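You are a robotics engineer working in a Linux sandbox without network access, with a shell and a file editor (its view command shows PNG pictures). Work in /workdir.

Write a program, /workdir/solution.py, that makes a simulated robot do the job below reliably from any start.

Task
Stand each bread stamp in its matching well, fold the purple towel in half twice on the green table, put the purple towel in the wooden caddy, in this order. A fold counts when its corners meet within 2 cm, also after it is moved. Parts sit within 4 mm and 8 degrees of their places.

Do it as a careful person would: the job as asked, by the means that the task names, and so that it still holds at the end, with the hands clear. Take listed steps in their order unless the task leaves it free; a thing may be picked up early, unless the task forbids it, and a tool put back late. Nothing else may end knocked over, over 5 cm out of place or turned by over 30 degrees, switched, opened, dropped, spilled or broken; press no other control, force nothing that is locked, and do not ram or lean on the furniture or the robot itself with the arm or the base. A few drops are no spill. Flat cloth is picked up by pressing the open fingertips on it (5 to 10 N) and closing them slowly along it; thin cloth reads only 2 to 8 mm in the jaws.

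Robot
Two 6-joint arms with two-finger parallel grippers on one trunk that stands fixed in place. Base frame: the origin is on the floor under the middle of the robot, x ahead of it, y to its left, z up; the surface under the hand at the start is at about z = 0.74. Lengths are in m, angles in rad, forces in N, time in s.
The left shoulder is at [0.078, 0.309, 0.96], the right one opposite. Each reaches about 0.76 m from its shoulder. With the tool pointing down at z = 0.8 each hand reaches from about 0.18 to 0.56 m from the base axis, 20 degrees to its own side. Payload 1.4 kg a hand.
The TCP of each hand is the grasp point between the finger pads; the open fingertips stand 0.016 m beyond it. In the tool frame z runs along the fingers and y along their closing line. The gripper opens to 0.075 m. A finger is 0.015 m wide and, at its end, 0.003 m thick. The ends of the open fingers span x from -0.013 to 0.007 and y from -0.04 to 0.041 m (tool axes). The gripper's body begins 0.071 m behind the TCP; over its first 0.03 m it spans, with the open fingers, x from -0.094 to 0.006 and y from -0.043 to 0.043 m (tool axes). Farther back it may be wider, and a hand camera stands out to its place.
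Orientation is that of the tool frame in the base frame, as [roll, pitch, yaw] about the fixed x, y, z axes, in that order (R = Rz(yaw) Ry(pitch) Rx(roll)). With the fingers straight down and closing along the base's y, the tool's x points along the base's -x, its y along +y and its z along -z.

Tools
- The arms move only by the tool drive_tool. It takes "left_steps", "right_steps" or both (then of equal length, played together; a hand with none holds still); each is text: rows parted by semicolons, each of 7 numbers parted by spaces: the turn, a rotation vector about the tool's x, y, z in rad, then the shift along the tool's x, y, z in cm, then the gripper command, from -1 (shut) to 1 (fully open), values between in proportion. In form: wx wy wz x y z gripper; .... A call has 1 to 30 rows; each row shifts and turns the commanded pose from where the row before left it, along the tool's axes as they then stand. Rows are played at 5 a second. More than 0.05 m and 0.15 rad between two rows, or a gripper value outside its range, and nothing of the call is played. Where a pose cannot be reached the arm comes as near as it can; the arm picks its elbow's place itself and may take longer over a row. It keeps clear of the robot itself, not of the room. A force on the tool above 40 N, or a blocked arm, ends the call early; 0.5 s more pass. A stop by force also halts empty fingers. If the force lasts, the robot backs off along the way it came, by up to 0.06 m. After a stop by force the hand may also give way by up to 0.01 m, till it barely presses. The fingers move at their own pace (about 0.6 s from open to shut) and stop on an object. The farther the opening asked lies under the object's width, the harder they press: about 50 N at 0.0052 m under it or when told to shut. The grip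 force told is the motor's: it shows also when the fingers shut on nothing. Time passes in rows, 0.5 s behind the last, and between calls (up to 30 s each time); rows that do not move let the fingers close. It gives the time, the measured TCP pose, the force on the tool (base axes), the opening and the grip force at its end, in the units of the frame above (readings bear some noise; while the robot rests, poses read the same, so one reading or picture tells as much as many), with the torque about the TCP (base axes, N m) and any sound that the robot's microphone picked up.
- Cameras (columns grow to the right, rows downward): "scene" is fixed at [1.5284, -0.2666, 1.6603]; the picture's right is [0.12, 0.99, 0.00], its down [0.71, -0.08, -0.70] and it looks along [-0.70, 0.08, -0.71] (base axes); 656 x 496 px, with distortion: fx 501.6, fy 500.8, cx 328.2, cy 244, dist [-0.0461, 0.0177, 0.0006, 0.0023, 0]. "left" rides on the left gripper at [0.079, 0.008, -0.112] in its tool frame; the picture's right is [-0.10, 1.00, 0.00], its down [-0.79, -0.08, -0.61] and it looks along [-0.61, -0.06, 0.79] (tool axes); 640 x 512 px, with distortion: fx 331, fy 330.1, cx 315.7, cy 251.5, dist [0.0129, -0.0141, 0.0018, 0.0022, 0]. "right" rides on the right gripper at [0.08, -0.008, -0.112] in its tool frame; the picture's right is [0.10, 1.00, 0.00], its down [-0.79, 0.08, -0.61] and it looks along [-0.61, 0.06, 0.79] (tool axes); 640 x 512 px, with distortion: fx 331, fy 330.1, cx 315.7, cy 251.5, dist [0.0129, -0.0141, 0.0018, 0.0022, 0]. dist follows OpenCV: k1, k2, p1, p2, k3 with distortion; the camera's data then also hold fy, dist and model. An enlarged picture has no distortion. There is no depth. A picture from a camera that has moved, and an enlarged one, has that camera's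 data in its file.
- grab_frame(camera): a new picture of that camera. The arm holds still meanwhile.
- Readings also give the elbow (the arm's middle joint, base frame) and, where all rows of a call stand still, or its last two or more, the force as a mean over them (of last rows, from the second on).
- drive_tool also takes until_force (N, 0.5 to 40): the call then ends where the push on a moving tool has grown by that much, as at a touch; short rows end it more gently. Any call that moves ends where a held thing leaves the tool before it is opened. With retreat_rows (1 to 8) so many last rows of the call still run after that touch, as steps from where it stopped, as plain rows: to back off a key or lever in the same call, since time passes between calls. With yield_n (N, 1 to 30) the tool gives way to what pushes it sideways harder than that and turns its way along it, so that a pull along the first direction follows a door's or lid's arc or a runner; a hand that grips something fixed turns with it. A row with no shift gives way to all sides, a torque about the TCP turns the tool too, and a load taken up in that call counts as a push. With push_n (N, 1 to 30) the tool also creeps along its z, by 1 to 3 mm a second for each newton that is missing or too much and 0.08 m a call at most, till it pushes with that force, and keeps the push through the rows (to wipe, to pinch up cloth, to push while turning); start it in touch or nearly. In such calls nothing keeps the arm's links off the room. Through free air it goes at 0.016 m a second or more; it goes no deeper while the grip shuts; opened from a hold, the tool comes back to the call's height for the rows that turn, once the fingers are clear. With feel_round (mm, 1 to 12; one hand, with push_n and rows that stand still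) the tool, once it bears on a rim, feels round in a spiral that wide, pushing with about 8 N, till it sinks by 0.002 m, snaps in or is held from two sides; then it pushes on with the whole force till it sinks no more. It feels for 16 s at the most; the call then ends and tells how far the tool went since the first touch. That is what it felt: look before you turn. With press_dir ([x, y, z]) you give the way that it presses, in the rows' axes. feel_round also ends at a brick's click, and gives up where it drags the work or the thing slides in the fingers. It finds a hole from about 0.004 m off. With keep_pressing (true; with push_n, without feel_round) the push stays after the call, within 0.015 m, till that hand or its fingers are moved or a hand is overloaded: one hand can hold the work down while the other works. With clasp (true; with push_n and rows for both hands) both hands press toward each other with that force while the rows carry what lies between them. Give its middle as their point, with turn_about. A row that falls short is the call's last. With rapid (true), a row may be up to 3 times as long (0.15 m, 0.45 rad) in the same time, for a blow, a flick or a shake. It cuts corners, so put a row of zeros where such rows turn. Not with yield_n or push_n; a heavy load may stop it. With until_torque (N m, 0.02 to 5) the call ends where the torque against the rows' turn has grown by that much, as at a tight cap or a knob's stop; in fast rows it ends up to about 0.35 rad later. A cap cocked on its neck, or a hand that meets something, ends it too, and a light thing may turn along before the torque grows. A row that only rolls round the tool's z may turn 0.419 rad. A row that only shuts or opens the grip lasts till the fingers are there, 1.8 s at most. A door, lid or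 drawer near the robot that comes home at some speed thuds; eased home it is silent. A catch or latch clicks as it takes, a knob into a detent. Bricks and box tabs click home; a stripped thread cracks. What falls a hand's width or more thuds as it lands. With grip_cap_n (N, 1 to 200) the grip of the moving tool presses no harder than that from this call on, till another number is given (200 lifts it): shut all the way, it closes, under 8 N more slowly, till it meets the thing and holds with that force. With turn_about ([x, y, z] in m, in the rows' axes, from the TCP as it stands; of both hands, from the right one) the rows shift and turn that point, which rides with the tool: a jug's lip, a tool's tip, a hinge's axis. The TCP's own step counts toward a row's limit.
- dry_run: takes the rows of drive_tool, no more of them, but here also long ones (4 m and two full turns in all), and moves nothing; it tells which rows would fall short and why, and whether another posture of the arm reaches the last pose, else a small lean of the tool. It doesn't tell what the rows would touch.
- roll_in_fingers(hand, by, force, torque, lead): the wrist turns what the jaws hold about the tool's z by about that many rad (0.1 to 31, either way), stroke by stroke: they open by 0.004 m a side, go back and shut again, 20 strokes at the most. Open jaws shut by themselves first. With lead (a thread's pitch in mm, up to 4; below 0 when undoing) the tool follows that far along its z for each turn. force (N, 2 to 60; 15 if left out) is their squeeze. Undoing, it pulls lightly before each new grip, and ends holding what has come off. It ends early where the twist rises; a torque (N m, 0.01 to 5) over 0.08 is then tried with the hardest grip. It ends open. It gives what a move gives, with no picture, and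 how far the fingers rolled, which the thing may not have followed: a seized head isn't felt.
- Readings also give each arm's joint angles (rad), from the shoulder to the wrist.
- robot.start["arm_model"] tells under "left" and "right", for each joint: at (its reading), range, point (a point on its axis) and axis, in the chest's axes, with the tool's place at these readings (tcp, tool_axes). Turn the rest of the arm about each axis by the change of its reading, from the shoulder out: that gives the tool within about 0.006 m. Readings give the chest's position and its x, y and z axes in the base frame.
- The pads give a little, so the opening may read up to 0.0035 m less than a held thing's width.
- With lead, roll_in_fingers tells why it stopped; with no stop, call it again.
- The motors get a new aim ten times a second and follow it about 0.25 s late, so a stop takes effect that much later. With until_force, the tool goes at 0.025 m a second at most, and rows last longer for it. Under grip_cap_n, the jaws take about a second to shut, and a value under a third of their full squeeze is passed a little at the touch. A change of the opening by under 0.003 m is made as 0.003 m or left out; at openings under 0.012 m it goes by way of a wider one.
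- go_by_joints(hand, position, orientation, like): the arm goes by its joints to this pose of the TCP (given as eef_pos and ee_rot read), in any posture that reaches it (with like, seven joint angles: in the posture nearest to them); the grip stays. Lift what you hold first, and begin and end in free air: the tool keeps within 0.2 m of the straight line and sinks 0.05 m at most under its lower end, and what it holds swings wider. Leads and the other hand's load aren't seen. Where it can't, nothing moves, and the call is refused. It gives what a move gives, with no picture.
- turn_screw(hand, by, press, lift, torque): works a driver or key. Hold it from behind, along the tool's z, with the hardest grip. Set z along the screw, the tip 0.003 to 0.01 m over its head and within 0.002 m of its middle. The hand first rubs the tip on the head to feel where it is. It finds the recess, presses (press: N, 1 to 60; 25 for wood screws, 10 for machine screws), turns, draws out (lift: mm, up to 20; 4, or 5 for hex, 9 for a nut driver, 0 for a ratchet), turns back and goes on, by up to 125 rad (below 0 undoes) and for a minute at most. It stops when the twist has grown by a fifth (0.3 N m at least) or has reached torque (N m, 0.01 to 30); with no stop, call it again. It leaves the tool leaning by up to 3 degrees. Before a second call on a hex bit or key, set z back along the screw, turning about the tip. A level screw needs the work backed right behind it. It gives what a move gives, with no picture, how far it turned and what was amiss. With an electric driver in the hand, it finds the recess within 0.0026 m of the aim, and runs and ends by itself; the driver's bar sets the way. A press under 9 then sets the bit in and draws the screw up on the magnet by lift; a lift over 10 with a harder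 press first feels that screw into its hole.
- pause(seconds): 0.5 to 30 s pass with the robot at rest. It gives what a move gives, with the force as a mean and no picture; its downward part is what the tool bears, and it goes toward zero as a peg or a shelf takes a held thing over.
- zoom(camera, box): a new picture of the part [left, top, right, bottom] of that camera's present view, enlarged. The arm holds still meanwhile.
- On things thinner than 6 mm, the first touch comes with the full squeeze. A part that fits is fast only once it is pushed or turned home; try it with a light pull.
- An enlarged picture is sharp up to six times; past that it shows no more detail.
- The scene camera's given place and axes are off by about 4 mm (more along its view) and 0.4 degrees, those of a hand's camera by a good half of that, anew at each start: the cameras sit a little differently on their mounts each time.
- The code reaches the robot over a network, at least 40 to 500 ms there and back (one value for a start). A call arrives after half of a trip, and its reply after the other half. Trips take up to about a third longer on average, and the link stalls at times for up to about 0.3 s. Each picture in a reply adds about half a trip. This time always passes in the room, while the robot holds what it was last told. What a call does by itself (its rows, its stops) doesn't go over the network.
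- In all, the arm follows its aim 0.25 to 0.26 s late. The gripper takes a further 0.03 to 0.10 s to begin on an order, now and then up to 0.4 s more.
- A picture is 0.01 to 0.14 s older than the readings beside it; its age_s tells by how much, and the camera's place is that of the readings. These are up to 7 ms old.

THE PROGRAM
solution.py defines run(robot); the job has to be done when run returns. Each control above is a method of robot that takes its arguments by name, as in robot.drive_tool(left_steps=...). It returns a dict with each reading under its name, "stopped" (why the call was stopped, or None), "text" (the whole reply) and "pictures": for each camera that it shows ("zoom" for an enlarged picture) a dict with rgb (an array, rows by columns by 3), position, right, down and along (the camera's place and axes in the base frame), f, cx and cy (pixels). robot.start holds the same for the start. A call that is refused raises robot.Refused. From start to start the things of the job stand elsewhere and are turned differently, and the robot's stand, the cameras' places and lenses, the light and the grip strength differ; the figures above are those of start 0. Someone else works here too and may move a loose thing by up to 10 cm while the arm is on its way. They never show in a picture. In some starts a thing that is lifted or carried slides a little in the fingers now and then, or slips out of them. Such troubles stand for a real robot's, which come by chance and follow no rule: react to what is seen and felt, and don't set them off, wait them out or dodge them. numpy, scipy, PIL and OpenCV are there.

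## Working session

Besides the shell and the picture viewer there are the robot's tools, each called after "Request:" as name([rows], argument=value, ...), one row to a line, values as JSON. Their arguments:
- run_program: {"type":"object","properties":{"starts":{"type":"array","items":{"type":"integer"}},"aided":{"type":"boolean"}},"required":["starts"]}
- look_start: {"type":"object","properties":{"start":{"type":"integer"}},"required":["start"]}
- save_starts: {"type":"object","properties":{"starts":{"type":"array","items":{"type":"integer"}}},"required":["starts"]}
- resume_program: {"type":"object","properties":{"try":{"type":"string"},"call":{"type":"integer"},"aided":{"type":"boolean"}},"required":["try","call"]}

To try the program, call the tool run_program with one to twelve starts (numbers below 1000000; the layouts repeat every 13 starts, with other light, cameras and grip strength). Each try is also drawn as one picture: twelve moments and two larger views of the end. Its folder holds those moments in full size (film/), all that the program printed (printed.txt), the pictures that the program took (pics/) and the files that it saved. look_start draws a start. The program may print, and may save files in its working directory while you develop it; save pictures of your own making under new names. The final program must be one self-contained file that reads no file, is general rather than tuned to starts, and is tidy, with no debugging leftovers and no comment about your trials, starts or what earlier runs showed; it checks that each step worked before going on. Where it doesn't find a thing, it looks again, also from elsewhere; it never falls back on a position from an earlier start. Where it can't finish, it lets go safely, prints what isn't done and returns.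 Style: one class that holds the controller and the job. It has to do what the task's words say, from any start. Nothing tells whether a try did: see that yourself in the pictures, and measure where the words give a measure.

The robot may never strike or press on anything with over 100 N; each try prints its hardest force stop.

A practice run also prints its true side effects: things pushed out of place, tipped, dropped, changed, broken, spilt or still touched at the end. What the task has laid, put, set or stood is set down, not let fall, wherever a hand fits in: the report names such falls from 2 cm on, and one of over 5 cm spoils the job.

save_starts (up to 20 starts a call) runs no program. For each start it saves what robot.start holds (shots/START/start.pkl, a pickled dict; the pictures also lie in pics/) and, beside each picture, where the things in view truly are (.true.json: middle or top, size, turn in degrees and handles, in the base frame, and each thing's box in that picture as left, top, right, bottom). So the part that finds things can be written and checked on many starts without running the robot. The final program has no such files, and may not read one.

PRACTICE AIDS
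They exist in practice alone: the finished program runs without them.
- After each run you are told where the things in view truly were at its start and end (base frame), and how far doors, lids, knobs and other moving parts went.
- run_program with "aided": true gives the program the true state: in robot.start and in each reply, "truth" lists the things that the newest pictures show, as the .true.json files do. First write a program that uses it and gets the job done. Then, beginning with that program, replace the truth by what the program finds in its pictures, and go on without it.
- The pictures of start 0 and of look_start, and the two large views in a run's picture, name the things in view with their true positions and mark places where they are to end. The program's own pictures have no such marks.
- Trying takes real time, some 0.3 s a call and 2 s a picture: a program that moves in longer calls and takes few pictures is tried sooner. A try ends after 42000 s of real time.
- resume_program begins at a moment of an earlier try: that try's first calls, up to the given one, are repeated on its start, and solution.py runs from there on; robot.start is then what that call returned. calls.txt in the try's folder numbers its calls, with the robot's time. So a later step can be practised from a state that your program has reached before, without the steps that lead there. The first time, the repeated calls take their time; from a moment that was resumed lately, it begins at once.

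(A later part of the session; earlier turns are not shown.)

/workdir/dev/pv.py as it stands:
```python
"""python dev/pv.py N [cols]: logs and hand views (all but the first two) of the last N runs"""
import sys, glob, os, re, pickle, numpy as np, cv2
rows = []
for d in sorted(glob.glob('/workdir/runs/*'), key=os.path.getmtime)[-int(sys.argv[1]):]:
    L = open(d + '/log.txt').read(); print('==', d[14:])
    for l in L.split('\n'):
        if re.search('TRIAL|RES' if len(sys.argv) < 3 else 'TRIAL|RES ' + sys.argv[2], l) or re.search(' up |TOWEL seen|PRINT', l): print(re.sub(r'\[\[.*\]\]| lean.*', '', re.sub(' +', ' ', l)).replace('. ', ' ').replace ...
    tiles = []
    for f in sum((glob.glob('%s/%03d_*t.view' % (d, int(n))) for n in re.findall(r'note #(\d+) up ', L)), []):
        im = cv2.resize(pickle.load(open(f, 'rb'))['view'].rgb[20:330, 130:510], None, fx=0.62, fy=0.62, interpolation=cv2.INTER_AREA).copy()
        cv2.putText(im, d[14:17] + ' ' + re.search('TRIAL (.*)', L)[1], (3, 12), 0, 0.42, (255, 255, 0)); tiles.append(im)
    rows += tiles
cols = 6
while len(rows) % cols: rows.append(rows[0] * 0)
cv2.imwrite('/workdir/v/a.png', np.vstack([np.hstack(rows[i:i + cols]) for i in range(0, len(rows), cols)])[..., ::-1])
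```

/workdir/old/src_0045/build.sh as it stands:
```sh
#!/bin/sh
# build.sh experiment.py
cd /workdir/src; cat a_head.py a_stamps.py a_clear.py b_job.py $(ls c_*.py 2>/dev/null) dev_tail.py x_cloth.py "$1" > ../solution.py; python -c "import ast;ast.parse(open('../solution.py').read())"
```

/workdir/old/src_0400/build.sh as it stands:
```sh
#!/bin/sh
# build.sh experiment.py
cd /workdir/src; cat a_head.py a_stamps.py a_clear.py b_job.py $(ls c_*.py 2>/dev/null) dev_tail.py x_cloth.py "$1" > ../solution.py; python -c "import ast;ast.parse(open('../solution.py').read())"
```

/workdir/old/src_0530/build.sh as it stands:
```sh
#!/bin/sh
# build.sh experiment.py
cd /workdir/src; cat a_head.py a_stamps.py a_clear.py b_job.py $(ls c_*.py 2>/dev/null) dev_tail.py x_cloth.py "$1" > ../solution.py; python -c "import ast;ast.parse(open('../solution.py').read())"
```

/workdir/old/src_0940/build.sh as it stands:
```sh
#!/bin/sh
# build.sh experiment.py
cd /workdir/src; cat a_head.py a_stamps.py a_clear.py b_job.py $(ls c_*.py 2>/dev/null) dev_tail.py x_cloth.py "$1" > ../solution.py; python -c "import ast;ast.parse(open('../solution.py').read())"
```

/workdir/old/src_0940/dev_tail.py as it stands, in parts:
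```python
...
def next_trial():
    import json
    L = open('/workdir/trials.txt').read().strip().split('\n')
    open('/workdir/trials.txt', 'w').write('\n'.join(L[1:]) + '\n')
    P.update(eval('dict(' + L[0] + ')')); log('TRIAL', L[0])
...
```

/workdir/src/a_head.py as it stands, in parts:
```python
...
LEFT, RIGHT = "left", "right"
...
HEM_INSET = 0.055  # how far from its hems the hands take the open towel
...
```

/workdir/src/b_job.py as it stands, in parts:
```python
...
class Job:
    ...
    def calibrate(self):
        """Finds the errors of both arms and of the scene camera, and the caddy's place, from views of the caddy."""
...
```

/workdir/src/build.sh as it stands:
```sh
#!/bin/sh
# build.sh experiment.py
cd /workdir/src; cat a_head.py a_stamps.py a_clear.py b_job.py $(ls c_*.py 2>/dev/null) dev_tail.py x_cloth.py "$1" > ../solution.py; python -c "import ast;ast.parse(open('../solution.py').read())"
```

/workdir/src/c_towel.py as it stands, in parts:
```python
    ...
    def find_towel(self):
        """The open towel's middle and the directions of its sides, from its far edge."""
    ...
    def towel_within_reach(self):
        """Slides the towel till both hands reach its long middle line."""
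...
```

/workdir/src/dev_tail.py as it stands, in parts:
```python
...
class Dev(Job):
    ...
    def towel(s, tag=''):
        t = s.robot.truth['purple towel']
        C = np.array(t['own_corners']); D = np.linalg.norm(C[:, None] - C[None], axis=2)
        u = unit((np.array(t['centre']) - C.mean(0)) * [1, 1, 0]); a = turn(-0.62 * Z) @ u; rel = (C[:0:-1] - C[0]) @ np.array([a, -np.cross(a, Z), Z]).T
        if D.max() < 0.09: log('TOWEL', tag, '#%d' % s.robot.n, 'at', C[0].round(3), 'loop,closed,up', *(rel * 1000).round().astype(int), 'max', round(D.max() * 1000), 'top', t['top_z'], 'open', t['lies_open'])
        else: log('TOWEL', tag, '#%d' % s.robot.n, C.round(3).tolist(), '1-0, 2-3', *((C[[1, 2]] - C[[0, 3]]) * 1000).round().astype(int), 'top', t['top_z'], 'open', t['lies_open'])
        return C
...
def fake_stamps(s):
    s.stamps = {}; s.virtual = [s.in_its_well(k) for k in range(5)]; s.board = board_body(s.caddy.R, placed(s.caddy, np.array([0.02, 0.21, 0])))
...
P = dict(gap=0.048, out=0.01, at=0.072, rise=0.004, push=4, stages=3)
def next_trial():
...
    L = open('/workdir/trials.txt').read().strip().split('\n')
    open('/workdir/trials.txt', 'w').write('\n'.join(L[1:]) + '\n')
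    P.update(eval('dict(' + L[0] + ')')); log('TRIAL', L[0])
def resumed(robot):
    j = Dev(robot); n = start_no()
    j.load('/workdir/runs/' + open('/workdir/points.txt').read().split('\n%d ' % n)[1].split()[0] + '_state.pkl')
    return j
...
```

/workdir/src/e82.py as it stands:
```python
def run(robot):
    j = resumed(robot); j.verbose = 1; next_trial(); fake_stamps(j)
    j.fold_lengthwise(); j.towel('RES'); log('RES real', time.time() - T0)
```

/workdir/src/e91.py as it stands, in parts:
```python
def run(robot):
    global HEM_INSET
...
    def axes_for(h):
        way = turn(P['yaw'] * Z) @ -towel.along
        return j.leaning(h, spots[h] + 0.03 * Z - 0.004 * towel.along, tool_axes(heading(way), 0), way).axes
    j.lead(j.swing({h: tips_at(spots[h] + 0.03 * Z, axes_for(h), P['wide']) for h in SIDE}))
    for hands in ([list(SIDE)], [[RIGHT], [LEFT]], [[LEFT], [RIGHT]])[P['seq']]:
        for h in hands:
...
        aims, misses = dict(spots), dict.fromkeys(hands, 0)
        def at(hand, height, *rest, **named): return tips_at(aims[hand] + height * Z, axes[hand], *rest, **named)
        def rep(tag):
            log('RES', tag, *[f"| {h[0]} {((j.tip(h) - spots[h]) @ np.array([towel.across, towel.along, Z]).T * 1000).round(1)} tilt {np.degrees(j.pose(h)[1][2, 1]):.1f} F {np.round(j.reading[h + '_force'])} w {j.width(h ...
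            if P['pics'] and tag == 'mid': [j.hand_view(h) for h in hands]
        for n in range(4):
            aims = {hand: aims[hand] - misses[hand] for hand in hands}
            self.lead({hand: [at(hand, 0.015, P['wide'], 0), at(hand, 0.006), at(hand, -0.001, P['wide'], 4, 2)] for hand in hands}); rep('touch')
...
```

```bash
cd /workdir; python dev/pv.py 3 '(press|mid)'
```

```text
== 170_start1013
TRIAL pics=1,push=6,tilt=-1.5
press | l [-2.2 -1.9 7.3] tilt -1.1 F [0 1 8.] w 0.0403 | r [ 2 -1.6 -4 ] tilt -1.8 F [-2 1 4.] w 0.0403
mid | l [-1.2 -2.8 7.5] tilt -1.0 F [ 2 -2 7.] w 0.0174 | r [ 3.2 -1.2 -4.4] tilt -1.4 F [-1 -0 6.] w 0.0166
 note #13 up [-0.0875 -0.036 0.0773 0.1268] w 0.0019
 note #14 up [-0.086 -0.0365 0.0248 0.073 0.1213] w 0.0019
== 171_start1013
TRIAL pics=1,push=6,tilt=-3
press | l [ 0.3 -0.6 8.1] tilt -2.2 F [ 5 -7 8.] w 0.0403 | r [ 0.6 -0.5 -3.6] tilt -3.0 F [-1 1 5.] w 0.0403
mid | l [ 3.8 -0.1 7.6] tilt -1.6 F [-0 0 7.] w 0.0166 | r [ 3.6 -0.1 -4.2] tilt -2.2 F [-2 0 6.] w 0.0174
 note #13 up [-0.1185 -0.069 0.034 0.0858] w 0.0
 note #14 up [-0.1152 -0.0652 -0.0155 0.0318 0.08 0.1265] w 0.0
== 172_start1016
TRIAL pics=1,push=6,tilt=-1.5
press | l [-0.3 -0.2 4.9] tilt -0.8 F [ 0 -1 7.] w 0.0403 | r [ 1.6 -2.5 -3.1] tilt -1.8 F [-0 -0 5.] w 0.0399
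mid | l [ 0.6 -0.3 5 ] tilt -0.9 F [-2 2 6.] w 0.0162 | r [ 2.8 -1.4 -3.1] tilt -1.6 F [-1 0 6.] w 0.0158
 note #13 up [-0.084 -0.0317 -0.002 0.028 0.0775 0.1273] w 0.002
 note #14 up [-0.0857 -0.0357 0.021 0.0685 0.117 ] w 0.002
```

View /workdir/v/a.png

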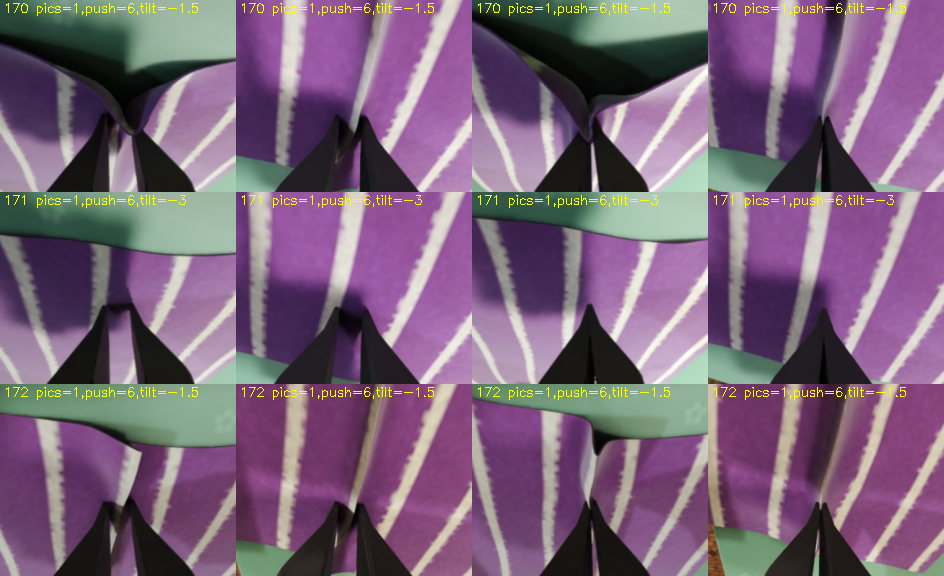

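```bash
cd /workdir; cat > /tmp/e.py <<'EOF'
s = open('/workdir/src/e91.py').read()
s = s.replace("j = resumed(robot); P.update(push=9,", "j = Dev(robot); P.update(push=7,").replace("tilt=0, fb", "tilt=(-0.6, -1.1), fb").replace("fold=0", "fold=1")
s = s.replace("next_trial(); fake_stamps(j)", "next_trial(); j.calibrate(); fake_stamps(j)")
s = s.replace("    HEM_INSET = P['inset']\n    towel = Job.find_towel(j);", "    towel = j.towel_within_reach(); HEM_INSET = P['inset'];")
s = s.replace("np.radians(P['tilt'])", "np.radians(P['tilt'][h == RIGHT])")
open('/workdir/src/e91.py', 'w').write(s)
s = open('/workdir/src/dev_tail.py').read()
s = s.replace("    import json\n", "    import fcntl\n    lock = open('/workdir/trials.lock', 'w'); fcntl.flock(lock, fcntl.LOCK_EX)\n")
open('/workdir/src/dev_tail.py', 'w').write(s)
s = open('/workdir/dev/pv.py').read()
s = s.replace("for f in sorted(glob.glob(d + '/*t.view'))[2:]:", "for f in sum((glob.glob('%s/%03d_*t.view' % (d, int(n))) for n in re.findall(r'note #(\\d+) up ', L)), []):")
s = s.replace("cols = 6 if len(rows) % 4 or len(rows) == 12 and len(tiles) == 2 else 4", "cols = 6")
open('/workdir/dev/pv.py', 'w').write(s)
EOF
python /tmp/e.py; sh src/build.sh e91.py; printf 'inset=0.02\ninset=0.032\ninset=0.043\ninset=0.064\nyaw=0\nwide=0.05\n' > trials.txt; cat src/e91.py | head -12
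```

```text
def run(robot):
    global HEM_INSET
    j = Dev(robot); P.update(push=7, mid=0.017, rows=6, wide=0.04, yaw=0.2, pics=0, cap=40, tilt=(-0.6, -1.1), fb=0, inset=0.055, fold=1, side=0, seq=0, up=0.02); next_trial(); j.calibrate(); fake_stamps(j); self = j
    towel = j.towel_within_reach(); HEM_INSET = P['inset']; spots = j.middle_spots(towel); axes = {}
    def axes_for(h):
        way = turn(P['yaw'] * Z) @ -towel.along
        return j.leaning(h, spots[h] + 0.03 * Z - 0.004 * towel.along, tool_axes(heading(way), 0), way).axes
    j.lead(j.swing({h: tips_at(spots[h] + 0.03 * Z, axes_for(h), P['wide']) for h in SIDE}))
    for hands in ([list(SIDE)], [[RIGHT], [LEFT]], [[LEFT], [RIGHT]])[P['seq']]:
        for h in hands:
            spots[h] = j.see_middle(h, towel, spots[h]) + P['side'] * towel.across; axes[h] = axes_for(h) @ turn(-np.radians(P['tilt'][h == RIGHT]) * X)
        aims, misses = dict(spots), dict.fromkeys(hands, 0)
```

Request:
run_program(starts=[1013,1013,1013,1013,1013,1013], aided=true)

```text
start 1013: the program crashed; ended at 57 s after 31 calls; force stops 0; side effects: none; picture: runs/173_start1013/film.png
truly, at the start (base frame, m): wooden caddy middle [0.47, 0.14, 0.755], turned 90.0 degrees; smallest bread stamp middle [0.495, 0.346, 0.796], turned 87.0 degrees; small bread stamp middle [0.657, 0.445, 0.755], turned -15.0 degrees; medium bread stamp middle [0.348, 0.49, 0.757], turned 4.0 degrees; large bread stamp middle [0.435, 0.384, 0.796], turned 110.0 degrees; largest bread stamp middle [0.57, 0.37, 0.796], turned 2.0 degrees; purple towel middle [0.466, -0.408, 0.737], its own corners [[0.58, -0.149, 0.741], [0.269, -0.211, 0.742], [0.357, -0.593, 0.663], [0.666, -0.597, 0.728]], 94% lying open; green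 table top [0.67, 0.02, 0.74], turned 90.0 degrees; wooden caddy top [0.47, 0.104, 0.748], turned 90.0 degrees; stamp board middle [0.498, 0.346, 0.745], turned 87.0 degrees
truly, at the end (base frame, m): wooden caddy middle [0.47, 0.14, 0.755], turned 90.0 degrees; smallest bread stamp middle [0.495, 0.346, 0.796], turned 87.0 degrees; small bread stamp middle [0.657, 0.445, 0.755], turned -15.0 degrees; medium bread stamp middle [0.348, 0.49, 0.757], turned 4.0 degrees; large bread stamp middle [0.435, 0.384, 0.796], turned 110.0 degrees; largest bread stamp middle [0.57, 0.37, 0.796], turned 2.0 degrees; purple towel middle [0.47, -0.284, 0.741], its own corners [[0.583, -0.022, 0.741], [0.272, -0.084, 0.742], [0.36, -0.537, 0.741], [0.671, -0.475, 0.741]], 100% lying open; green table top [0.67, 0.02, 0.74], turned 90.0 degrees; wooden caddy top [0.47, 0.104, 0.748], turned 90.0 degrees; stamp board middle [0.498, 0.346, 0.745], turned 87.0 degrees; noodle machine crank middle [0.576, -0.894, 0.927], turned to -0.0 degrees (shut 0.0, open 360.0)
truly, parts that move: noodle machine crank turns from 0 (shut) to 360 (open) degrees: -0 at the start, -0 to -0 on the way, -0 at the end
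Traceback (most recent call last):
  File "solution.py", line 1891, in run
    spots[h] = j.see_middle(h, towel, spots[h]) + P['side'] * towel.across; axes[h] = axes_for(h) @ turn(-np.radians(P['tilt'][h == RIGHT]) * X)
               ~~~~~~~~~~~~^^^^^^^^^^^^^^^^^^^^
  File "solution.py", line 1493, in see_middle
    across = (border_of(points, rough - 0.035 * towel.along, towel.across) - rough) @ towel.across - TOWEL_WIDTH / 2
              ~~~~~~~~~^^^^^^^^^^^^^^^^^^^^^^^^^^^^^^^^^^^^^^^^^^^^^^^^^^^
  File "solution.py", line 536, in border_of
    raise Trouble("an edge is not seen where it should be")
<run_path>.Trouble: an edge is not seen where it should be
```

```bash
cd /workdir; ls -dt runs/* | head -7; python dev/pv.py 6 '(mid)'
```

```text
runs/173_start1013
runs/172_start1016
runs/171_start1013
runs/170_start1013
runs/169_start1013
runs/168_start1013
runs/167_start1013
== 168_start1013
TRIAL pics=1,wide=0.03
mid | l [-1.4 2 6.5] tilt -0.4 F [-5 4 9.] w 0.017 | r [-4.4 0.9 -5.3] tilt -1.0 F [-3 1 9.] w 0.017
 note #12 up [-0.0985 0.0303 0.077 0.126 ] w 0.0015
 note #13 up [-0.0962 -0.047 0.0043 0.0498 0.098 ] w 0.0
== 169_start1013
TRIAL pics=1,push=6
mid | l [-0.8 0.8 7.7] tilt -0.4 F [-2 2 5.] w 0.0152 | r [-4 1.2 -4.3] tilt -1.1 F [-1 0 5.] w 0.017
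 note #12 up [-0.0885 0.0013 0.0313 0.083 ] w 0.0019
 note #13 up [-0.0907 -0.0417 0.007 0.053 0.1008] w 0.0
== 170_start1013
TRIAL pics=1,push=6,tilt=-1.5
mid | l [-1.2 -2.8 7.5] tilt -1.0 F [ 2 -2 7.] w 0.0174 | r [ 3.2 -1.2 -4.4] tilt -1.4 F [-1 -0 6.] w 0.0166
 note #13 up [-0.0875 -0.036 0.0773 0.1268] w 0.0019
 note #14 up [-0.086 -0.0365 0.0248 0.073 0.1213] w 0.0019
== 171_start1013
TRIAL pics=1,push=6,tilt=-3
mid | l [ 3.8 -0.1 7.6] tilt -1.6 F [-0 0 7.] w 0.0166 | r [ 3.6 -0.1 -4.2] tilt -2.2 F [-2 0 6.] w 0.0174
 note #13 up [-0.1185 -0.069 0.034 0.0858] w 0.0
 note #14 up [-0.1152 -0.0652 -0.0155 0.0318 0.08 0.1265] w 0.0
== 172_start1016
TRIAL pics=1,push=6,tilt=-1.5
mid | l [ 0.6 -0.3 5 ] tilt -0.9 F [-2 2 6.] w 0.0162 | r [ 2.8 -1.4 -3.1] tilt -1.6 F [-1 0 6.] w 0.0158
 note #13 up [-0.084 -0.0317 -0.002 0.028 0.0775 0.1273] w 0.002
 note #14 up [-0.0857 -0.0357 0.021 0.0685 0.117 ] w 0.002
== 173_start1013
TRIAL inset=0.02
```

```bash
cd /workdir; cat > /tmp/e.py <<'EOF'
s = open('/workdir/src/e91.py').read()
s = s.replace("    global HEM_INSET\n", "").replace("j = Dev(robot); P.update", "fresh = robot.start['clock'] < 1; j = Dev(robot) if fresh else resumed(robot); P.update").replace("j.calibrate(); fake", "fresh and j.calibrate(); fake")
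s = s.replace(" HEM_INSET = P['inset'];", "").replace("+ P['side'] * towel.across;", "+ P['side'] * towel.across + (h == LEFT) * (HEM_INSET - P['inset']) * towel.along;").replace("fold=1", "fold=0")
open('/workdir/src/e91.py', 'w').write(s)
EOF
python /tmp/e.py; sh src/build.sh e91.py; printf 'inset=0.018\ninset=0.032\ninset=0.043\ninset=0.064\n' > trials.txt
```

```text
(no output)
```

Request:
resume_program(try="162_start1013", call=27)

```text
start 1013: the program crashed; ended at 52 s after 1 calls; force stops 0; side effects: none; picture: runs/174_start1013/film.png
truly, at the start (base frame, m): wooden caddy middle [0.47, 0.14, 0.755], turned 90.0 degrees; smallest bread stamp middle [0.495, 0.346, 0.796], turned 87.0 degrees; small bread stamp middle [0.657, 0.445, 0.755], turned -15.0 degrees; medium bread stamp middle [0.348, 0.49, 0.757], turned 4.0 degrees; large bread stamp middle [0.435, 0.384, 0.796], turned 110.0 degrees; largest bread stamp middle [0.57, 0.37, 0.796], turned 2.0 degrees; purple towel middle [0.466, -0.408, 0.737], its own corners [[0.58, -0.149, 0.741], [0.269, -0.211, 0.742], [0.357, -0.593, 0.663], [0.666, -0.597, 0.728]], 94% lying open; green table top [0.67, 0.02, 0.74], turned 90.0 degrees; wooden caddy top [0.47, 0.104, 0.748], turned 90.0 degrees; stamp board middle [0.498, 0.346, 0.745], turned 87.0 degrees
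truly, at the end (base frame, m): wooden caddy middle [0.47, 0.14, 0.755], turned 90.0 degrees; smallest bread stamp middle [0.495, 0.346, 0.796], turned 87.0 degrees; small bread stamp middle [0.657, 0.445, 0.755], turned -15.0 degrees; medium bread stamp middle [0.348, 0.49, 0.757], turned 4.0 degrees; large bread stamp middle [0.435, 0.384, 0.796], turned 110.0 degrees; largest bread stamp middle [0.57, 0.37, 0.796], turned 2.0 degrees; purple towel middle [0.469, -0.284, 0.741], its own corners [[0.583, -0.022, 0.741], [0.272, -0.083, 0.742], [0.359, -0.537, 0.741], [0.67, -0.475, 0.741]], 100% lying open; green table top [0.67, 0.02, 0.74], turned 90.0 degrees; wooden caddy top [0.47, 0.104, 0.748], turned 90.0 degrees; stamp board middle [0.498, 0.346, 0.745], turned 87.0 degrees
Traceback (most recent call last):
  File "solution.py", line 1883, in run
    towel = j.towel_within_reach(); spots = j.middle_spots(towel); axes = {}
  File "solution.py", line 1480, in towel_within_reach
    towel = self.find_towel()
  File "solution.py", line 1879, in _find_towel2
    T = _find_towel(s); s.flat_corners = s.robot.truth['purple towel']['own_corners']; return T
  File "solution.py", line 1805, in _find_towel
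    T = Job.find_towel(s); C = s.towel('flat'); log('   found', T.middle, C.mean(0), heading(T.across), T.whole); return T
                               ~~~~~~~^^^^^^^^
  File "solution.py", line 1774, in towel
    t = s.robot.truth['purple towel']
        ~~~~~~~~~~~~~^^^^^^^^^^^^^^^^
KeyError: 'purple towel'
```

Request:
resume_program(try="162_start1013", call=27)

```text
start 1013: the program crashed; ended at 52 s after 1 calls; force stops 0; side effects: none; picture: runs/175_start1013/film.png
truly, at the start (base frame, m): wooden caddy middle [0.47, 0.14, 0.755], turned 90.0 degrees; smallest bread stamp middle [0.495, 0.346, 0.796], turned 87.0 degrees; small bread stamp middle [0.657, 0.445, 0.755], turned -15.0 degrees; medium bread stamp middle [0.348, 0.49, 0.757], turned 4.0 degrees; large bread stamp middle [0.435, 0.384, 0.796], turned 110.0 degrees; largest bread stamp middle [0.57, 0.37, 0.796], turned 2.0 degrees; purple towel middle [0.466, -0.408, 0.737], its own corners [[0.58, -0.149, 0.741], [0.269, -0.211, 0.742], [0.357, -0.593, 0.663], [0.666, -0.597, 0.728]], 94% lying open; green table top [0.67, 0.02, 0.74], turned 90.0 degrees; wooden caddy top [0.47, 0.104, 0.748], turned 90.0 degrees; stamp board middle [0.498, 0.346, 0.745], turned 87.0 degrees
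truly, at the end (base frame, m): wooden caddy middle [0.47, 0.14, 0.755], turned 90.0 degrees; smallest bread stamp middle [0.495, 0.346, 0.796], turned 87.0 degrees; small bread stamp middle [0.657, 0.445, 0.755], turned -15.0 degrees; medium bread stamp middle [0.348, 0.49, 0.757], turned 4.0 degrees; large bread stamp middle [0.435, 0.384, 0.796], turned 110.0 degrees; largest bread stamp middle [0.57, 0.37, 0.796], turned 2.0 degrees; purple towel middle [0.469, -0.284, 0.741], its own corners [[0.583, -0.022, 0.741], [0.272, -0.083, 0.742], [0.359, -0.537, 0.741], [0.67, -0.475, 0.741]], 100% lying open; green table top [0.67, 0.02, 0.74], turned 90.0 degrees; wooden caddy top [0.47, 0.104, 0.748], turned 90.0 degrees; stamp board middle [0.498, 0.346, 0.745], turned 87.0 degrees
Traceback (most recent call last):
  File "solution.py", line 1883, in run
    towel = j.towel_within_reach(); spots = j.middle_spots(towel); axes = {}
  File "solution.py", line 1480, in towel_within_reach
    towel = self.find_towel()
  File "solution.py", line 1879, in _find_towel2
    T = _find_towel(s); s.flat_corners = s.robot.truth['purple towel']['own_corners']; return T
  File "solution.py", line 1805, in _find_towel
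    T = Job.find_towel(s); C = s.towel('flat'); log('   found', T.middle, C.mean(0), heading(T.across), T.whole); return T
                               ~~~~~~~^^^^^^^^
  File "solution.py", line 1774, in towel
    t = s.robot.truth['purple towel']
        ~~~~~~~~~~~~~^^^^^^^^^^^^^^^^
KeyError: 'purple towel'
```

Request:
resume_program(try="162_start1013", call=27)

```text
start 1013: the program crashed; ended at 52 s after 1 calls; force stops 0; side effects: none; picture: runs/176_start1013/film.png
truly, at the start (base frame, m): wooden caddy middle [0.47, 0.14, 0.755], turned 90.0 degrees; smallest bread stamp middle [0.495, 0.346, 0.796], turned 87.0 degrees; small bread stamp middle [0.657, 0.445, 0.755], turned -15.0 degrees; medium bread stamp middle [0.348, 0.49, 0.757], turned 4.0 degrees; large bread stamp middle [0.435, 0.384, 0.796], turned 110.0 degrees; largest bread stamp middle [0.57, 0.37, 0.796], turned 2.0 degrees; purple towel middle [0.466, -0.408, 0.737], its own corners [[0.58, -0.149, 0.741], [0.269, -0.211, 0.742], [0.357, -0.593, 0.663], [0.666, -0.597, 0.728]], 94% lying open; green table top [0.67, 0.02, 0.74], turned 90.0 degrees; wooden caddy top [0.47, 0.104, 0.748], turned 90.0 degrees; stamp board middle [0.498, 0.346, 0.745], turned 87.0 degrees
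truly, at the end (base frame, m): wooden caddy middle [0.47, 0.14, 0.755], turned 90.0 degrees; smallest bread stamp middle [0.495, 0.346, 0.796], turned 87.0 degrees; small bread stamp middle [0.657, 0.445, 0.755], turned -15.0 degrees; medium bread stamp middle [0.348, 0.49, 0.757], turned 4.0 degrees; large bread stamp middle [0.435, 0.384, 0.796], turned 110.0 degrees; largest bread stamp middle [0.57, 0.37, 0.796], turned 2.0 degrees; purple towel middle [0.469, -0.284, 0.741], its own corners [[0.583, -0.022, 0.741], [0.272, -0.083, 0.742], [0.359, -0.537, 0.741], [0.67, -0.475, 0.741]], 100% lying open; green table top [0.67, 0.02, 0.74], turned 90.0 degrees; wooden caddy top [0.47, 0.104, 0.748], turned 90.0 degrees; stamp board middle [0.498, 0.346, 0.745], turned 87.0 degrees
Traceback (most recent call last):
  File "solution.py", line 1883, in run
    towel = j.towel_within_reach(); spots = j.middle_spots(towel); axes = {}
  File "solution.py", line 1480, in towel_within_reach
    towel = self.find_towel()
  File "solution.py", line 1879, in _find_towel2
    T = _find_towel(s); s.flat_corners = s.robot.truth['purple towel']['own_corners']; return T
  File "solution.py", line 1805, in _find_towel
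    T = Job.find_towel(s); C = s.towel('flat'); log('   found', T.middle, C.mean(0), heading(T.across), T.whole); return T
                               ~~~~~~~^^^^^^^^
  File "solution.py", line 1774, in towel
    t = s.robot.truth['purple towel']
        ~~~~~~~~~~~~~^^^^^^^^^^^^^^^^
KeyError: 'purple towel'
```

Request:
resume_program(try="162_start1013", call=27)

```text
start 1013: the program crashed; ended at 52 s after 1 calls; force stops 0; side effects: none; picture: runs/177_start1013/film.png
truly, at the start (base frame, m): wooden caddy middle [0.47, 0.14, 0.755], turned 90.0 degrees; smallest bread stamp middle [0.495, 0.346, 0.796], turned 87.0 degrees; small bread stamp middle [0.657, 0.445, 0.755], turned -15.0 degrees; medium bread stamp middle [0.348, 0.49, 0.757], turned 4.0 degrees; large bread stamp middle [0.435, 0.384, 0.796], turned 110.0 degrees; largest bread stamp middle [0.57, 0.37, 0.796], turned 2.0 degrees; purple towel middle [0.466, -0.408, 0.737], its own corners [[0.58, -0.149, 0.741], [0.269, -0.211, 0.742], [0.357, -0.593, 0.663], [0.666, -0.597, 0.728]], 94% lying open; green table top [0.67, 0.02, 0.74], turned 90.0 degrees; wooden caddy top [0.47, 0.104, 0.748], turned 90.0 degrees; stamp board middle [0.498, 0.346, 0.745], turned 87.0 degrees
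truly, at the end (base frame, m): wooden caddy middle [0.47, 0.14, 0.755], turned 90.0 degrees; smallest bread stamp middle [0.495, 0.346, 0.796], turned 87.0 degrees; small bread stamp middle [0.657, 0.445, 0.755], turned -15.0 degrees; medium bread stamp middle [0.348, 0.49, 0.757], turned 4.0 degrees; large bread stamp middle [0.435, 0.384, 0.796], turned 110.0 degrees; largest bread stamp middle [0.57, 0.37, 0.796], turned 2.0 degrees; purple towel middle [0.469, -0.284, 0.741], its own corners [[0.583, -0.022, 0.741], [0.272, -0.083, 0.742], [0.359, -0.537, 0.741], [0.67, -0.475, 0.741]], 100% lying open; green table top [0.67, 0.02, 0.74], turned 90.0 degrees; wooden caddy top [0.47, 0.104, 0.748], turned 90.0 degrees; stamp board middle [0.498, 0.346, 0.745], turned 87.0 degrees
Traceback (most recent call last):
  File "solution.py", line 1883, in run
    towel = j.towel_within_reach(); spots = j.middle_spots(towel); axes = {}
  File "solution.py", line 1480, in towel_within_reach
    towel = self.find_towel()
  File "solution.py", line 1879, in _find_towel2
    T = _find_towel(s); s.flat_corners = s.robot.truth['purple towel']['own_corners']; return T
  File "solution.py", line 1805, in _find_towel
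    T = Job.find_towel(s); C = s.towel('flat'); log('   found', T.middle, C.mean(0), heading(T.across), T.whole); return T
                               ~~~~~~~^^^^^^^^
  File "solution.py", line 1774, in towel
    t = s.robot.truth['purple towel']
        ~~~~~~~~~~~~~^^^^^^^^^^^^^^^^
KeyError: 'purple towel'
```

```bash
cd /workdir; python dev/pv.py 4 '(mid)'
```

```text
== 174_start1013
TRIAL inset=0.018
== 175_start1013
TRIAL inset=0.032
== 176_start1013
TRIAL inset=0.043
== 177_start1013
TRIAL inset=0.064
Traceback (most recent call last):
  File "/workdir/dev/pv.py", line 15, in <module>
    cv2.imwrite('/workdir/v/a.png', np.vstack([np.hstack(rows[i:i + cols]) for i in range(0, len(rows), cols)])[..., ::-1])
                                    ~~~~~~~~~^^^^^^^^^^^^^^^^^^^^^^^^^^^^^^^^^^^^^^^^^^^^^^^^^^^^^^^^^^^^^^^^^^
    return _nx.concatenate(arrs, 0, dtype=dtype, casting=casting)
           ~~~~~~~~~~~~~~~^^^^^^^^^^^^^^^^^^^^^^^^^^^^^^^^^^^^^^^
ValueError: need at least one array to concatenate
```

View /workdir/v/a.png

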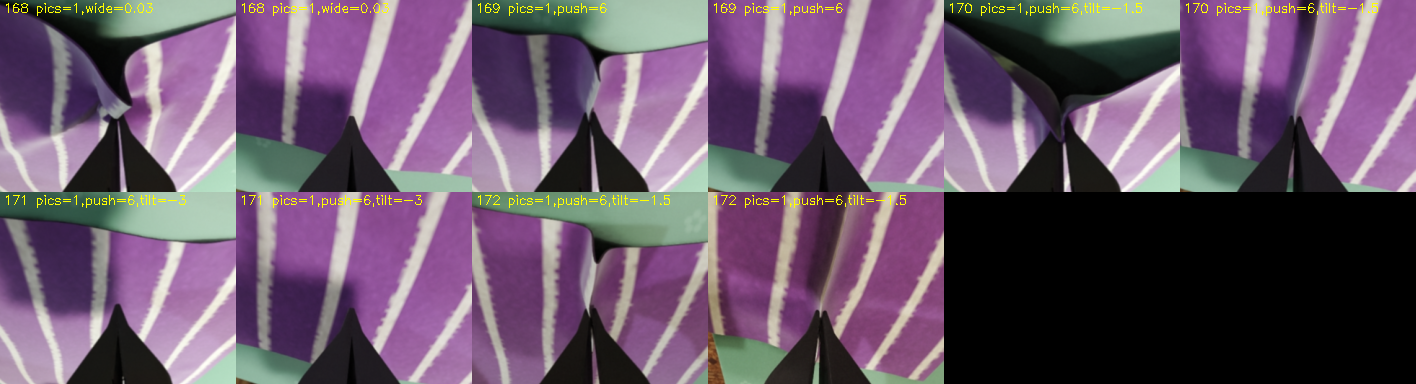

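```bash
cd /workdir; printf 'inset=0.018\ninset=0.032\ninset=0.043\ninset=0.064\n' > trials.txt
```

```text
(no output)
```

Request:
resume_program(try="162_start1013", call=27, aided=true)

```text
start 1013: the program ran to its end; ended at 64 s after 11 calls; force stops 0; side effects: bc towel is still touched; picture: runs/178_start1013/film.png
truly, at the start (base frame, m): wooden caddy middle [0.47, 0.14, 0.755], turned 90.0 degrees; smallest bread stamp middle [0.495, 0.346, 0.796], turned 87.0 degrees; small bread stamp middle [0.657, 0.445, 0.755], turned -15.0 degrees; medium bread stamp middle [0.348, 0.49, 0.757], turned 4.0 degrees; large bread stamp middle [0.435, 0.384, 0.796], turned 110.0 degrees; largest bread stamp middle [0.57, 0.37, 0.796], turned 2.0 degrees; purple towel middle [0.466, -0.408, 0.737], its own corners [[0.58, -0.149, 0.741], [0.269, -0.211, 0.742], [0.357, -0.593, 0.663], [0.666, -0.597, 0.728]], 94% lying open; green table top [0.67, 0.02, 0.74], turned 90.0 degrees; wooden caddy top [0.47, 0.104, 0.748], turned 90.0 degrees; stamp board middle [0.498, 0.346, 0.745], turned 87.0 degrees
truly, at the end (base frame, m): wooden caddy middle [0.47, 0.14, 0.755], turned 90.0 degrees; smallest bread stamp middle [0.495, 0.346, 0.796], turned 87.0 degrees; small bread stamp middle [0.657, 0.445, 0.755], turned -15.0 degrees; medium bread stamp middle [0.348, 0.49, 0.757], turned 4.0 degrees; large bread stamp middle [0.435, 0.384, 0.796], turned 110.0 degrees; largest bread stamp middle [0.57, 0.37, 0.796], turned 2.0 degrees; purple towel middle [0.467, -0.278, 0.744], its own corners [[0.56, -0.024, 0.741], [0.297, -0.068, 0.742], [0.378, -0.52, 0.741], [0.645, -0.476, 0.741]], 89% lying open; green table top [0.67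, 0.02, 0.74], turned 90.0 degrees; wooden caddy top [0.47, 0.104, 0.748], turned 90.0 degrees; stamp board middle [0.498, 0.346, 0.745], turned 87.0 degrees
```

Request:
resume_program(try="162_start1013", call=27, aided=true)

```text
start 1013: the program ran to its end; ended at 65 s after 11 calls; force stops 0; side effects: bc towel is still touched; picture: runs/179_start1013/film.png
truly, at the start (base frame, m): wooden caddy middle [0.47, 0.14, 0.755], turned 90.0 degrees; smallest bread stamp middle [0.495, 0.346, 0.796], turned 87.0 degrees; small bread stamp middle [0.657, 0.445, 0.755], turned -15.0 degrees; medium bread stamp middle [0.348, 0.49, 0.757], turned 4.0 degrees; large bread stamp middle [0.435, 0.384, 0.796], turned 110.0 degrees; largest bread stamp middle [0.57, 0.37, 0.796], turned 2.0 degrees; purple towel middle [0.466, -0.408, 0.737], its own corners [[0.58, -0.149, 0.741], [0.269, -0.211, 0.742], [0.357, -0.593, 0.663], [0.666, -0.597, 0.728]], 94% lying open; green table top [0.67, 0.02, 0.74], turned 90.0 degrees; wooden caddy top [0.47, 0.104, 0.748], turned 90.0 degrees; stamp board middle [0.498, 0.346, 0.745], turned 87.0 degrees
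truly, at the end (base frame, m): wooden caddy middle [0.47, 0.14, 0.755], turned 90.0 degrees; smallest bread stamp middle [0.495, 0.346, 0.796], turned 87.0 degrees; small bread stamp middle [0.657, 0.445, 0.755], turned -15.0 degrees; medium bread stamp middle [0.348, 0.49, 0.757], turned 4.0 degrees; large bread stamp middle [0.435, 0.384, 0.796], turned 110.0 degrees; largest bread stamp middle [0.57, 0.37, 0.796], turned 2.0 degrees; purple towel middle [0.464, -0.282, 0.744], its own corners [[0.556, -0.026, 0.742], [0.286, -0.076, 0.742], [0.377, -0.528, 0.741], [0.645, -0.478, 0.741]], 91% lying open; green table top [0.67, 0.02, 0.74], turned 90.0 degrees; wooden caddy top [0.47, 0.104, 0.748], turned 90.0 degrees; stamp board middle [0.498, 0.346, 0.745], turned 87.0 degrees
```

Request:
resume_program(try="162_start1013", call=27, aided=true)

```text
start 1013: the program ran to its end; ended at 66 s after 12 calls; force stops 0; side effects: bc towel is still touched; picture: runs/180_start1013/film.png
truly, at the start (base frame, m): wooden caddy middle [0.47, 0.14, 0.755], turned 90.0 degrees; smallest bread stamp middle [0.495, 0.346, 0.796], turned 87.0 degrees; small bread stamp middle [0.657, 0.445, 0.755], turned -15.0 degrees; medium bread stamp middle [0.348, 0.49, 0.757], turned 4.0 degrees; large bread stamp middle [0.435, 0.384, 0.796], turned 110.0 degrees; largest bread stamp middle [0.57, 0.37, 0.796], turned 2.0 degrees; purple towel middle [0.466, -0.408, 0.737], its own corners [[0.58, -0.149, 0.741], [0.269, -0.211, 0.742], [0.357, -0.593, 0.663], [0.666, -0.597, 0.728]], 94% lying open; green table top [0.67, 0.02, 0.74], turned 90.0 degrees; wooden caddy top [0.47, 0.104, 0.748], turned 90.0 degrees; stamp board middle [0.498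, 0.346, 0.745], turned 87.0 degrees
truly, at the end (base frame, m): wooden caddy middle [0.47, 0.14, 0.755], turned 90.0 degrees; smallest bread stamp middle [0.495, 0.346, 0.796], turned 87.0 degrees; small bread stamp middle [0.657, 0.445, 0.755], turned -15.0 degrees; medium bread stamp middle [0.348, 0.49, 0.757], turned 4.0 degrees; large bread stamp middle [0.435, 0.384, 0.796], turned 110.0 degrees; largest bread stamp middle [0.57, 0.37, 0.796], turned 2.0 degrees; purple towel middle [0.466, -0.283, 0.743], its own corners [[0.555, -0.026, 0.741], [0.289, -0.077, 0.742], [0.379, -0.528, 0.741], [0.648, -0.477, 0.741]], 90% lying open; green table top [0.67, 0.02, 0.74], turned 90.0 degrees; wooden caddy top [0.47, 0.104, 0.748], turned 90.0 degrees
```

Request:
resume_program(try="162_start1013", call=27, aided=true)

```text
start 1013: the program ran to its end; ended at 66 s after 12 calls; force stops 0; side effects: bc towel is still touched; picture: runs/181_start1013/film.png
truly, at the start (base frame, m): wooden caddy middle [0.47, 0.14, 0.755], turned 90.0 degrees; smallest bread stamp middle [0.495, 0.346, 0.796], turned 87.0 degrees; small bread stamp middle [0.657, 0.445, 0.755], turned -15.0 degrees; medium bread stamp middle [0.348, 0.49, 0.757], turned 4.0 degrees; large bread stamp middle [0.435, 0.384, 0.796], turned 110.0 degrees; largest bread stamp middle [0.57, 0.37, 0.796], turned 2.0 degrees; purple towel middle [0.466, -0.408, 0.737], its own corners [[0.58, -0.149, 0.741], [0.269, -0.211, 0.742], [0.357, -0.593, 0.663], [0.666, -0.597, 0.728]], 94% lying open; green table top [0.67, 0.02, 0.74], turned 90.0 degrees; wooden caddy top [0.47, 0.104, 0.748], turned 90.0 degrees; stamp board middle [0.498, 0.346, 0.745], turned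 87.0 degrees
truly, at the end (base frame, m): wooden caddy middle [0.47, 0.14, 0.755], turned 90.0 degrees; smallest bread stamp middle [0.495, 0.346, 0.796], turned 87.0 degrees; small bread stamp middle [0.657, 0.445, 0.755], turned -15.0 degrees; medium bread stamp middle [0.348, 0.49, 0.757], turned 4.0 degrees; large bread stamp middle [0.435, 0.384, 0.796], turned 110.0 degrees; largest bread stamp middle [0.57, 0.37, 0.796], turned 2.0 degrees; purple towel middle [0.467, -0.282, 0.744], its own corners [[0.555, -0.027, 0.741], [0.291, -0.076, 0.742], [0.379, -0.528, 0.741], [0.648, -0.476, 0.741]], 89% lying open; green table top [0.67, 0.02, 0.74], turned 90.0 degrees; wooden caddy top [0.47, 0.104, 0.748], turned 90.0 degrees
```

```bash
cd /workdir; python dev/pv.py 4 '(mid)'
```

```text
== 178_start1013
TRIAL inset=0.018
mid | l [-0.2 -0.9 6 ] tilt -0.6 F [-2 2 7.] w 0.017 | r [-0.8 1.3 -4.3] tilt -1.3 F [ 1 -0 7.] w 0.017
 note #10 up [-0.1278 -0.078 -0.0265 0.0303 0.0808] w 0.0019
 note #11 up [-0.081 -0.0317 0.0248 0.073 0.1218] w 0.0019
== 179_start1013
TRIAL inset=0.032
mid | l [0.6 0 6.4] tilt -0.3 F [-2 2 6.] w 0.017 | r [-0.7 -0.1 -4.7] tilt -1.3 F [-3 1 8.] w 0.017
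 note #10 up [-0.0915 -0.04 0.03 0.0763 0.126 ] w 0.0022
 note #11 up [-0.0855 -0.0365 0.0238 0.0718 0.1203] w 0.0019
== 180_start1013
TRIAL inset=0.043
mid | l [-1.3 -0.2 6.7] tilt -0.4 F [-3 3 8.] w 0.0155 | r [ 1 -1.1 -4.7] tilt -1.3 F [-2 0 6.] w 0.017
 note #11 up [-0.0867 0.0283 0.079 0.1278] w 0.0019
 note #12 up [-0.0852 -0.036 0.025 0.073 0.1218] w 0.0019
== 181_start1013
TRIAL inset=0.064
mid | l [-1.4 -2.1 7.2] tilt -0.4 F [-6 7 7.] w 0.0152 | r [ 1.4 -1 -4.8] tilt -1.3 F [-2 1 7.] w 0.017
 note #11 up [0.0043 0.0268 0.0768 0.1265] w 0.0019
 note #12 up [-0.0855 -0.0362 0.0238 0.0718 0.1203] w 0.0019
```

View /workdir/v/a.png

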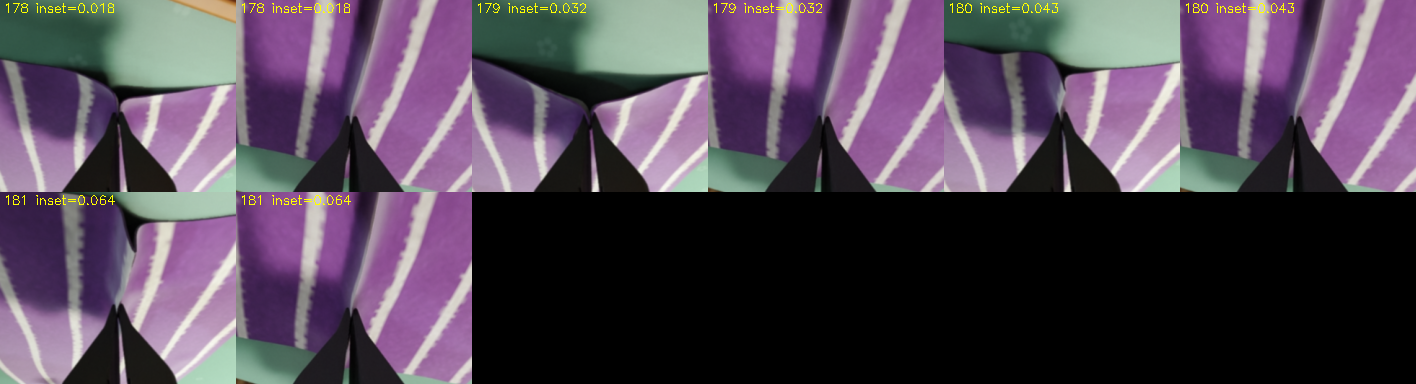

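```bash
cd /workdir; sed -n '/^def make_view/,/^def cast/p; /^def table_grid/,/^def commonest/p' src/a_head.py; sed -n 1,25p dev/hv.py
```

```text
def make_view(picture):
    """An undistorted picture with its camera (K, R, t) and each pixel's chance of each colour."""
    matrix = np.array([[picture["f"], 0, picture["cx"]], [0, picture.get("fy", picture["f"]), picture["cy"]], [0, 0, 1]])
    rgb = picture["rgb"]
    if picture.get("dist") is not None:
        rgb = cv2.undistort(rgb, matrix, np.array(picture["dist"], float))
    image = cv2.GaussianBlur(rgb.astype(np.float32), (0, 0), 0.7)
    axes = Rotation.from_matrix(np.stack([picture[name] for name in ("right", "down", "along")], 1)).as_matrix()
    return Record(image=image, chance=colour_chances(image), K=matrix, R=axes, t=np.array(picture["position"], float))


def colour_chances(image):
    """How well each pixel suits each colour, from 0 to 1, after balancing the picture on the table's green."""
    red, green, blue = cv2.split(np.log(image + 6))
    tones = np.array([green, red - green, blue - green])
    table = (tones[0] > 4.3) & (tones[1] < -0.1) & (abs(tones[2] + 0.2) < 0.25)
    if table.mean() > 0.03:
        tones -= 0.7 * (np.median(tones[:, table], axis=1) - COLOURS[TABLE, [0, 2, 5]])[:, None, None]
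    chance = []
    for g0, g_spread, r0, r_on_g, r_spread, b0, b_on_g, b_on_r, b_spread in COLOURS:
        g, r, b = tones[0] - g0, tones[1] - r0, tones[2] - b0
        miss = (g / g_spread) ** 2 + ((r - r_on_g * g) / r_spread) ** 2 + ((b - b_on_g * g - b_on_r * r) / b_spread) ** 2
        chance.append((1 + miss / 8) ** -4.5 / (g_spread * r_spread * b_spread) ** 0.7)
    chance = np.array(chance) / sum(chance) * np.clip((image.max(2) - 8) / 20, 0, 1)
    chance[TABLE] += chance[SHADED_TABLE]
    chance[WOOD] += chance[SHADED_WOOD] + 0.3 * (chance[WHITE] + chance[BOARD] + chance[YELLOW])
    chance[SHADED_WOOD] = np.maximum(chance[WOOD], 0.6 * np.clip((70 - image.max(2)) / 30, 0, 1) * (tones[1] > 0.1))
    return chance


def project(view, points):
    seen = (points - view.t) @ view.R @ view.K.T
    return seen[..., :2] / np.maximum(seen[..., 2:], 1e-3)


def rays(view, pixels):
    return np.concatenate([pixels, np.ones_like(pixels[..., :1])], -1) @ np.linalg.inv(view.K).T @ view.R.T


def on_level(view, pixels, height):
    ray = rays(view, pixels)
    return view.t + ray * (height - view.t[2]) / np.minimum(ray[..., 2:], -1e-6)


def chance_at(view, colour, pixels):
    """The chance of a colour at these pixels; 0 outside the picture."""
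    height, width = view.image.shape[:2]
    x, y = np.moveaxis(np.rint(pixels).astype(int), -1, 0)
    return view.chance[colour, y.clip(0, height - 1), x.clip(0, width - 1)] * ((x >= 0) & (x < width) & (y >= 0) & (y < height))


def cast(view, pixels, bodies):
def table_grid(middle, half, cell, height=0.002):
    """Points in rows along y and columns along x around a point of the table."""
    xs, ys = (at + cell * np.arange(-round(reach / cell), round(reach / cell) + 1) for at, reach in zip(middle, half))
    return np.stack(np.meshgrid(xs, ys, [TABLE_Z + height], indexing="ij"), -1)[:, :, 0]


def from_above(view, grid):
    """The chances of the towel's ground, of its stripes and of the table at the points of a grid."""
    pixels = project(view, grid).astype(np.float32)
    layers = view.chance[PURPLE], view.chance[WHITE] + view.chance[BOARD], view.chance[TABLE]
    return np.stack([cv2.remap(layer.astype(np.float32), pixels, None, cv2.INTER_LINEAR) for layer in layers], -1)


def commonest(lengths):
"""python dev/hv.py cols run,n,... : the middle of hand views with the held stamp as it was believed to be"""
import sys; sys.path.insert(0, '/workdir/dev')
from views import *
def crop(v, stamps, text, box=(170, 190, 470, 440), scale=1.0):
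    im = cv2.resize(v.rgb, None, fx=scale, fy=scale, interpolation=cv2.INTER_CUBIC)
    for s, c in stamps:
        for p in project(v, placed(s, outline(v, s)[0])) * scale: cv2.circle(im, (int(p[0]), int(p[1])), 0, c, -1)
    x0, y0, x1, y1 = (int(b * scale) for b in box); im = im[y0:y1, x0:x1].copy(); cv2.putText(im, text, (4, 14), 0, 0.45, (255, 255, 0)); return im
def sheet(tiles, cols):
    while len(tiles) % cols: tiles.append(tiles[0] * 0)
    cv2.imwrite('/workdir/v/a.png', np.vstack([np.hstack(tiles[i:i + cols]) for i in range(0, len(tiles), cols)])[..., ::-1])
if __name__ == '__main__':
    tiles = []
    for a in sys.argv[2:]:
        run, *ns = a.split(',')
        for n in ns:
            d, v = load(run, n); tiles.append(crop(v, [(carried(d['held'], HAND, d['pose']), (0, 255, 255))] if d['held'] else [], run[-4:] + ' ' + n, (170, 130, 470, 400)))
    sheet(tiles, int(sys.argv[1]))
```

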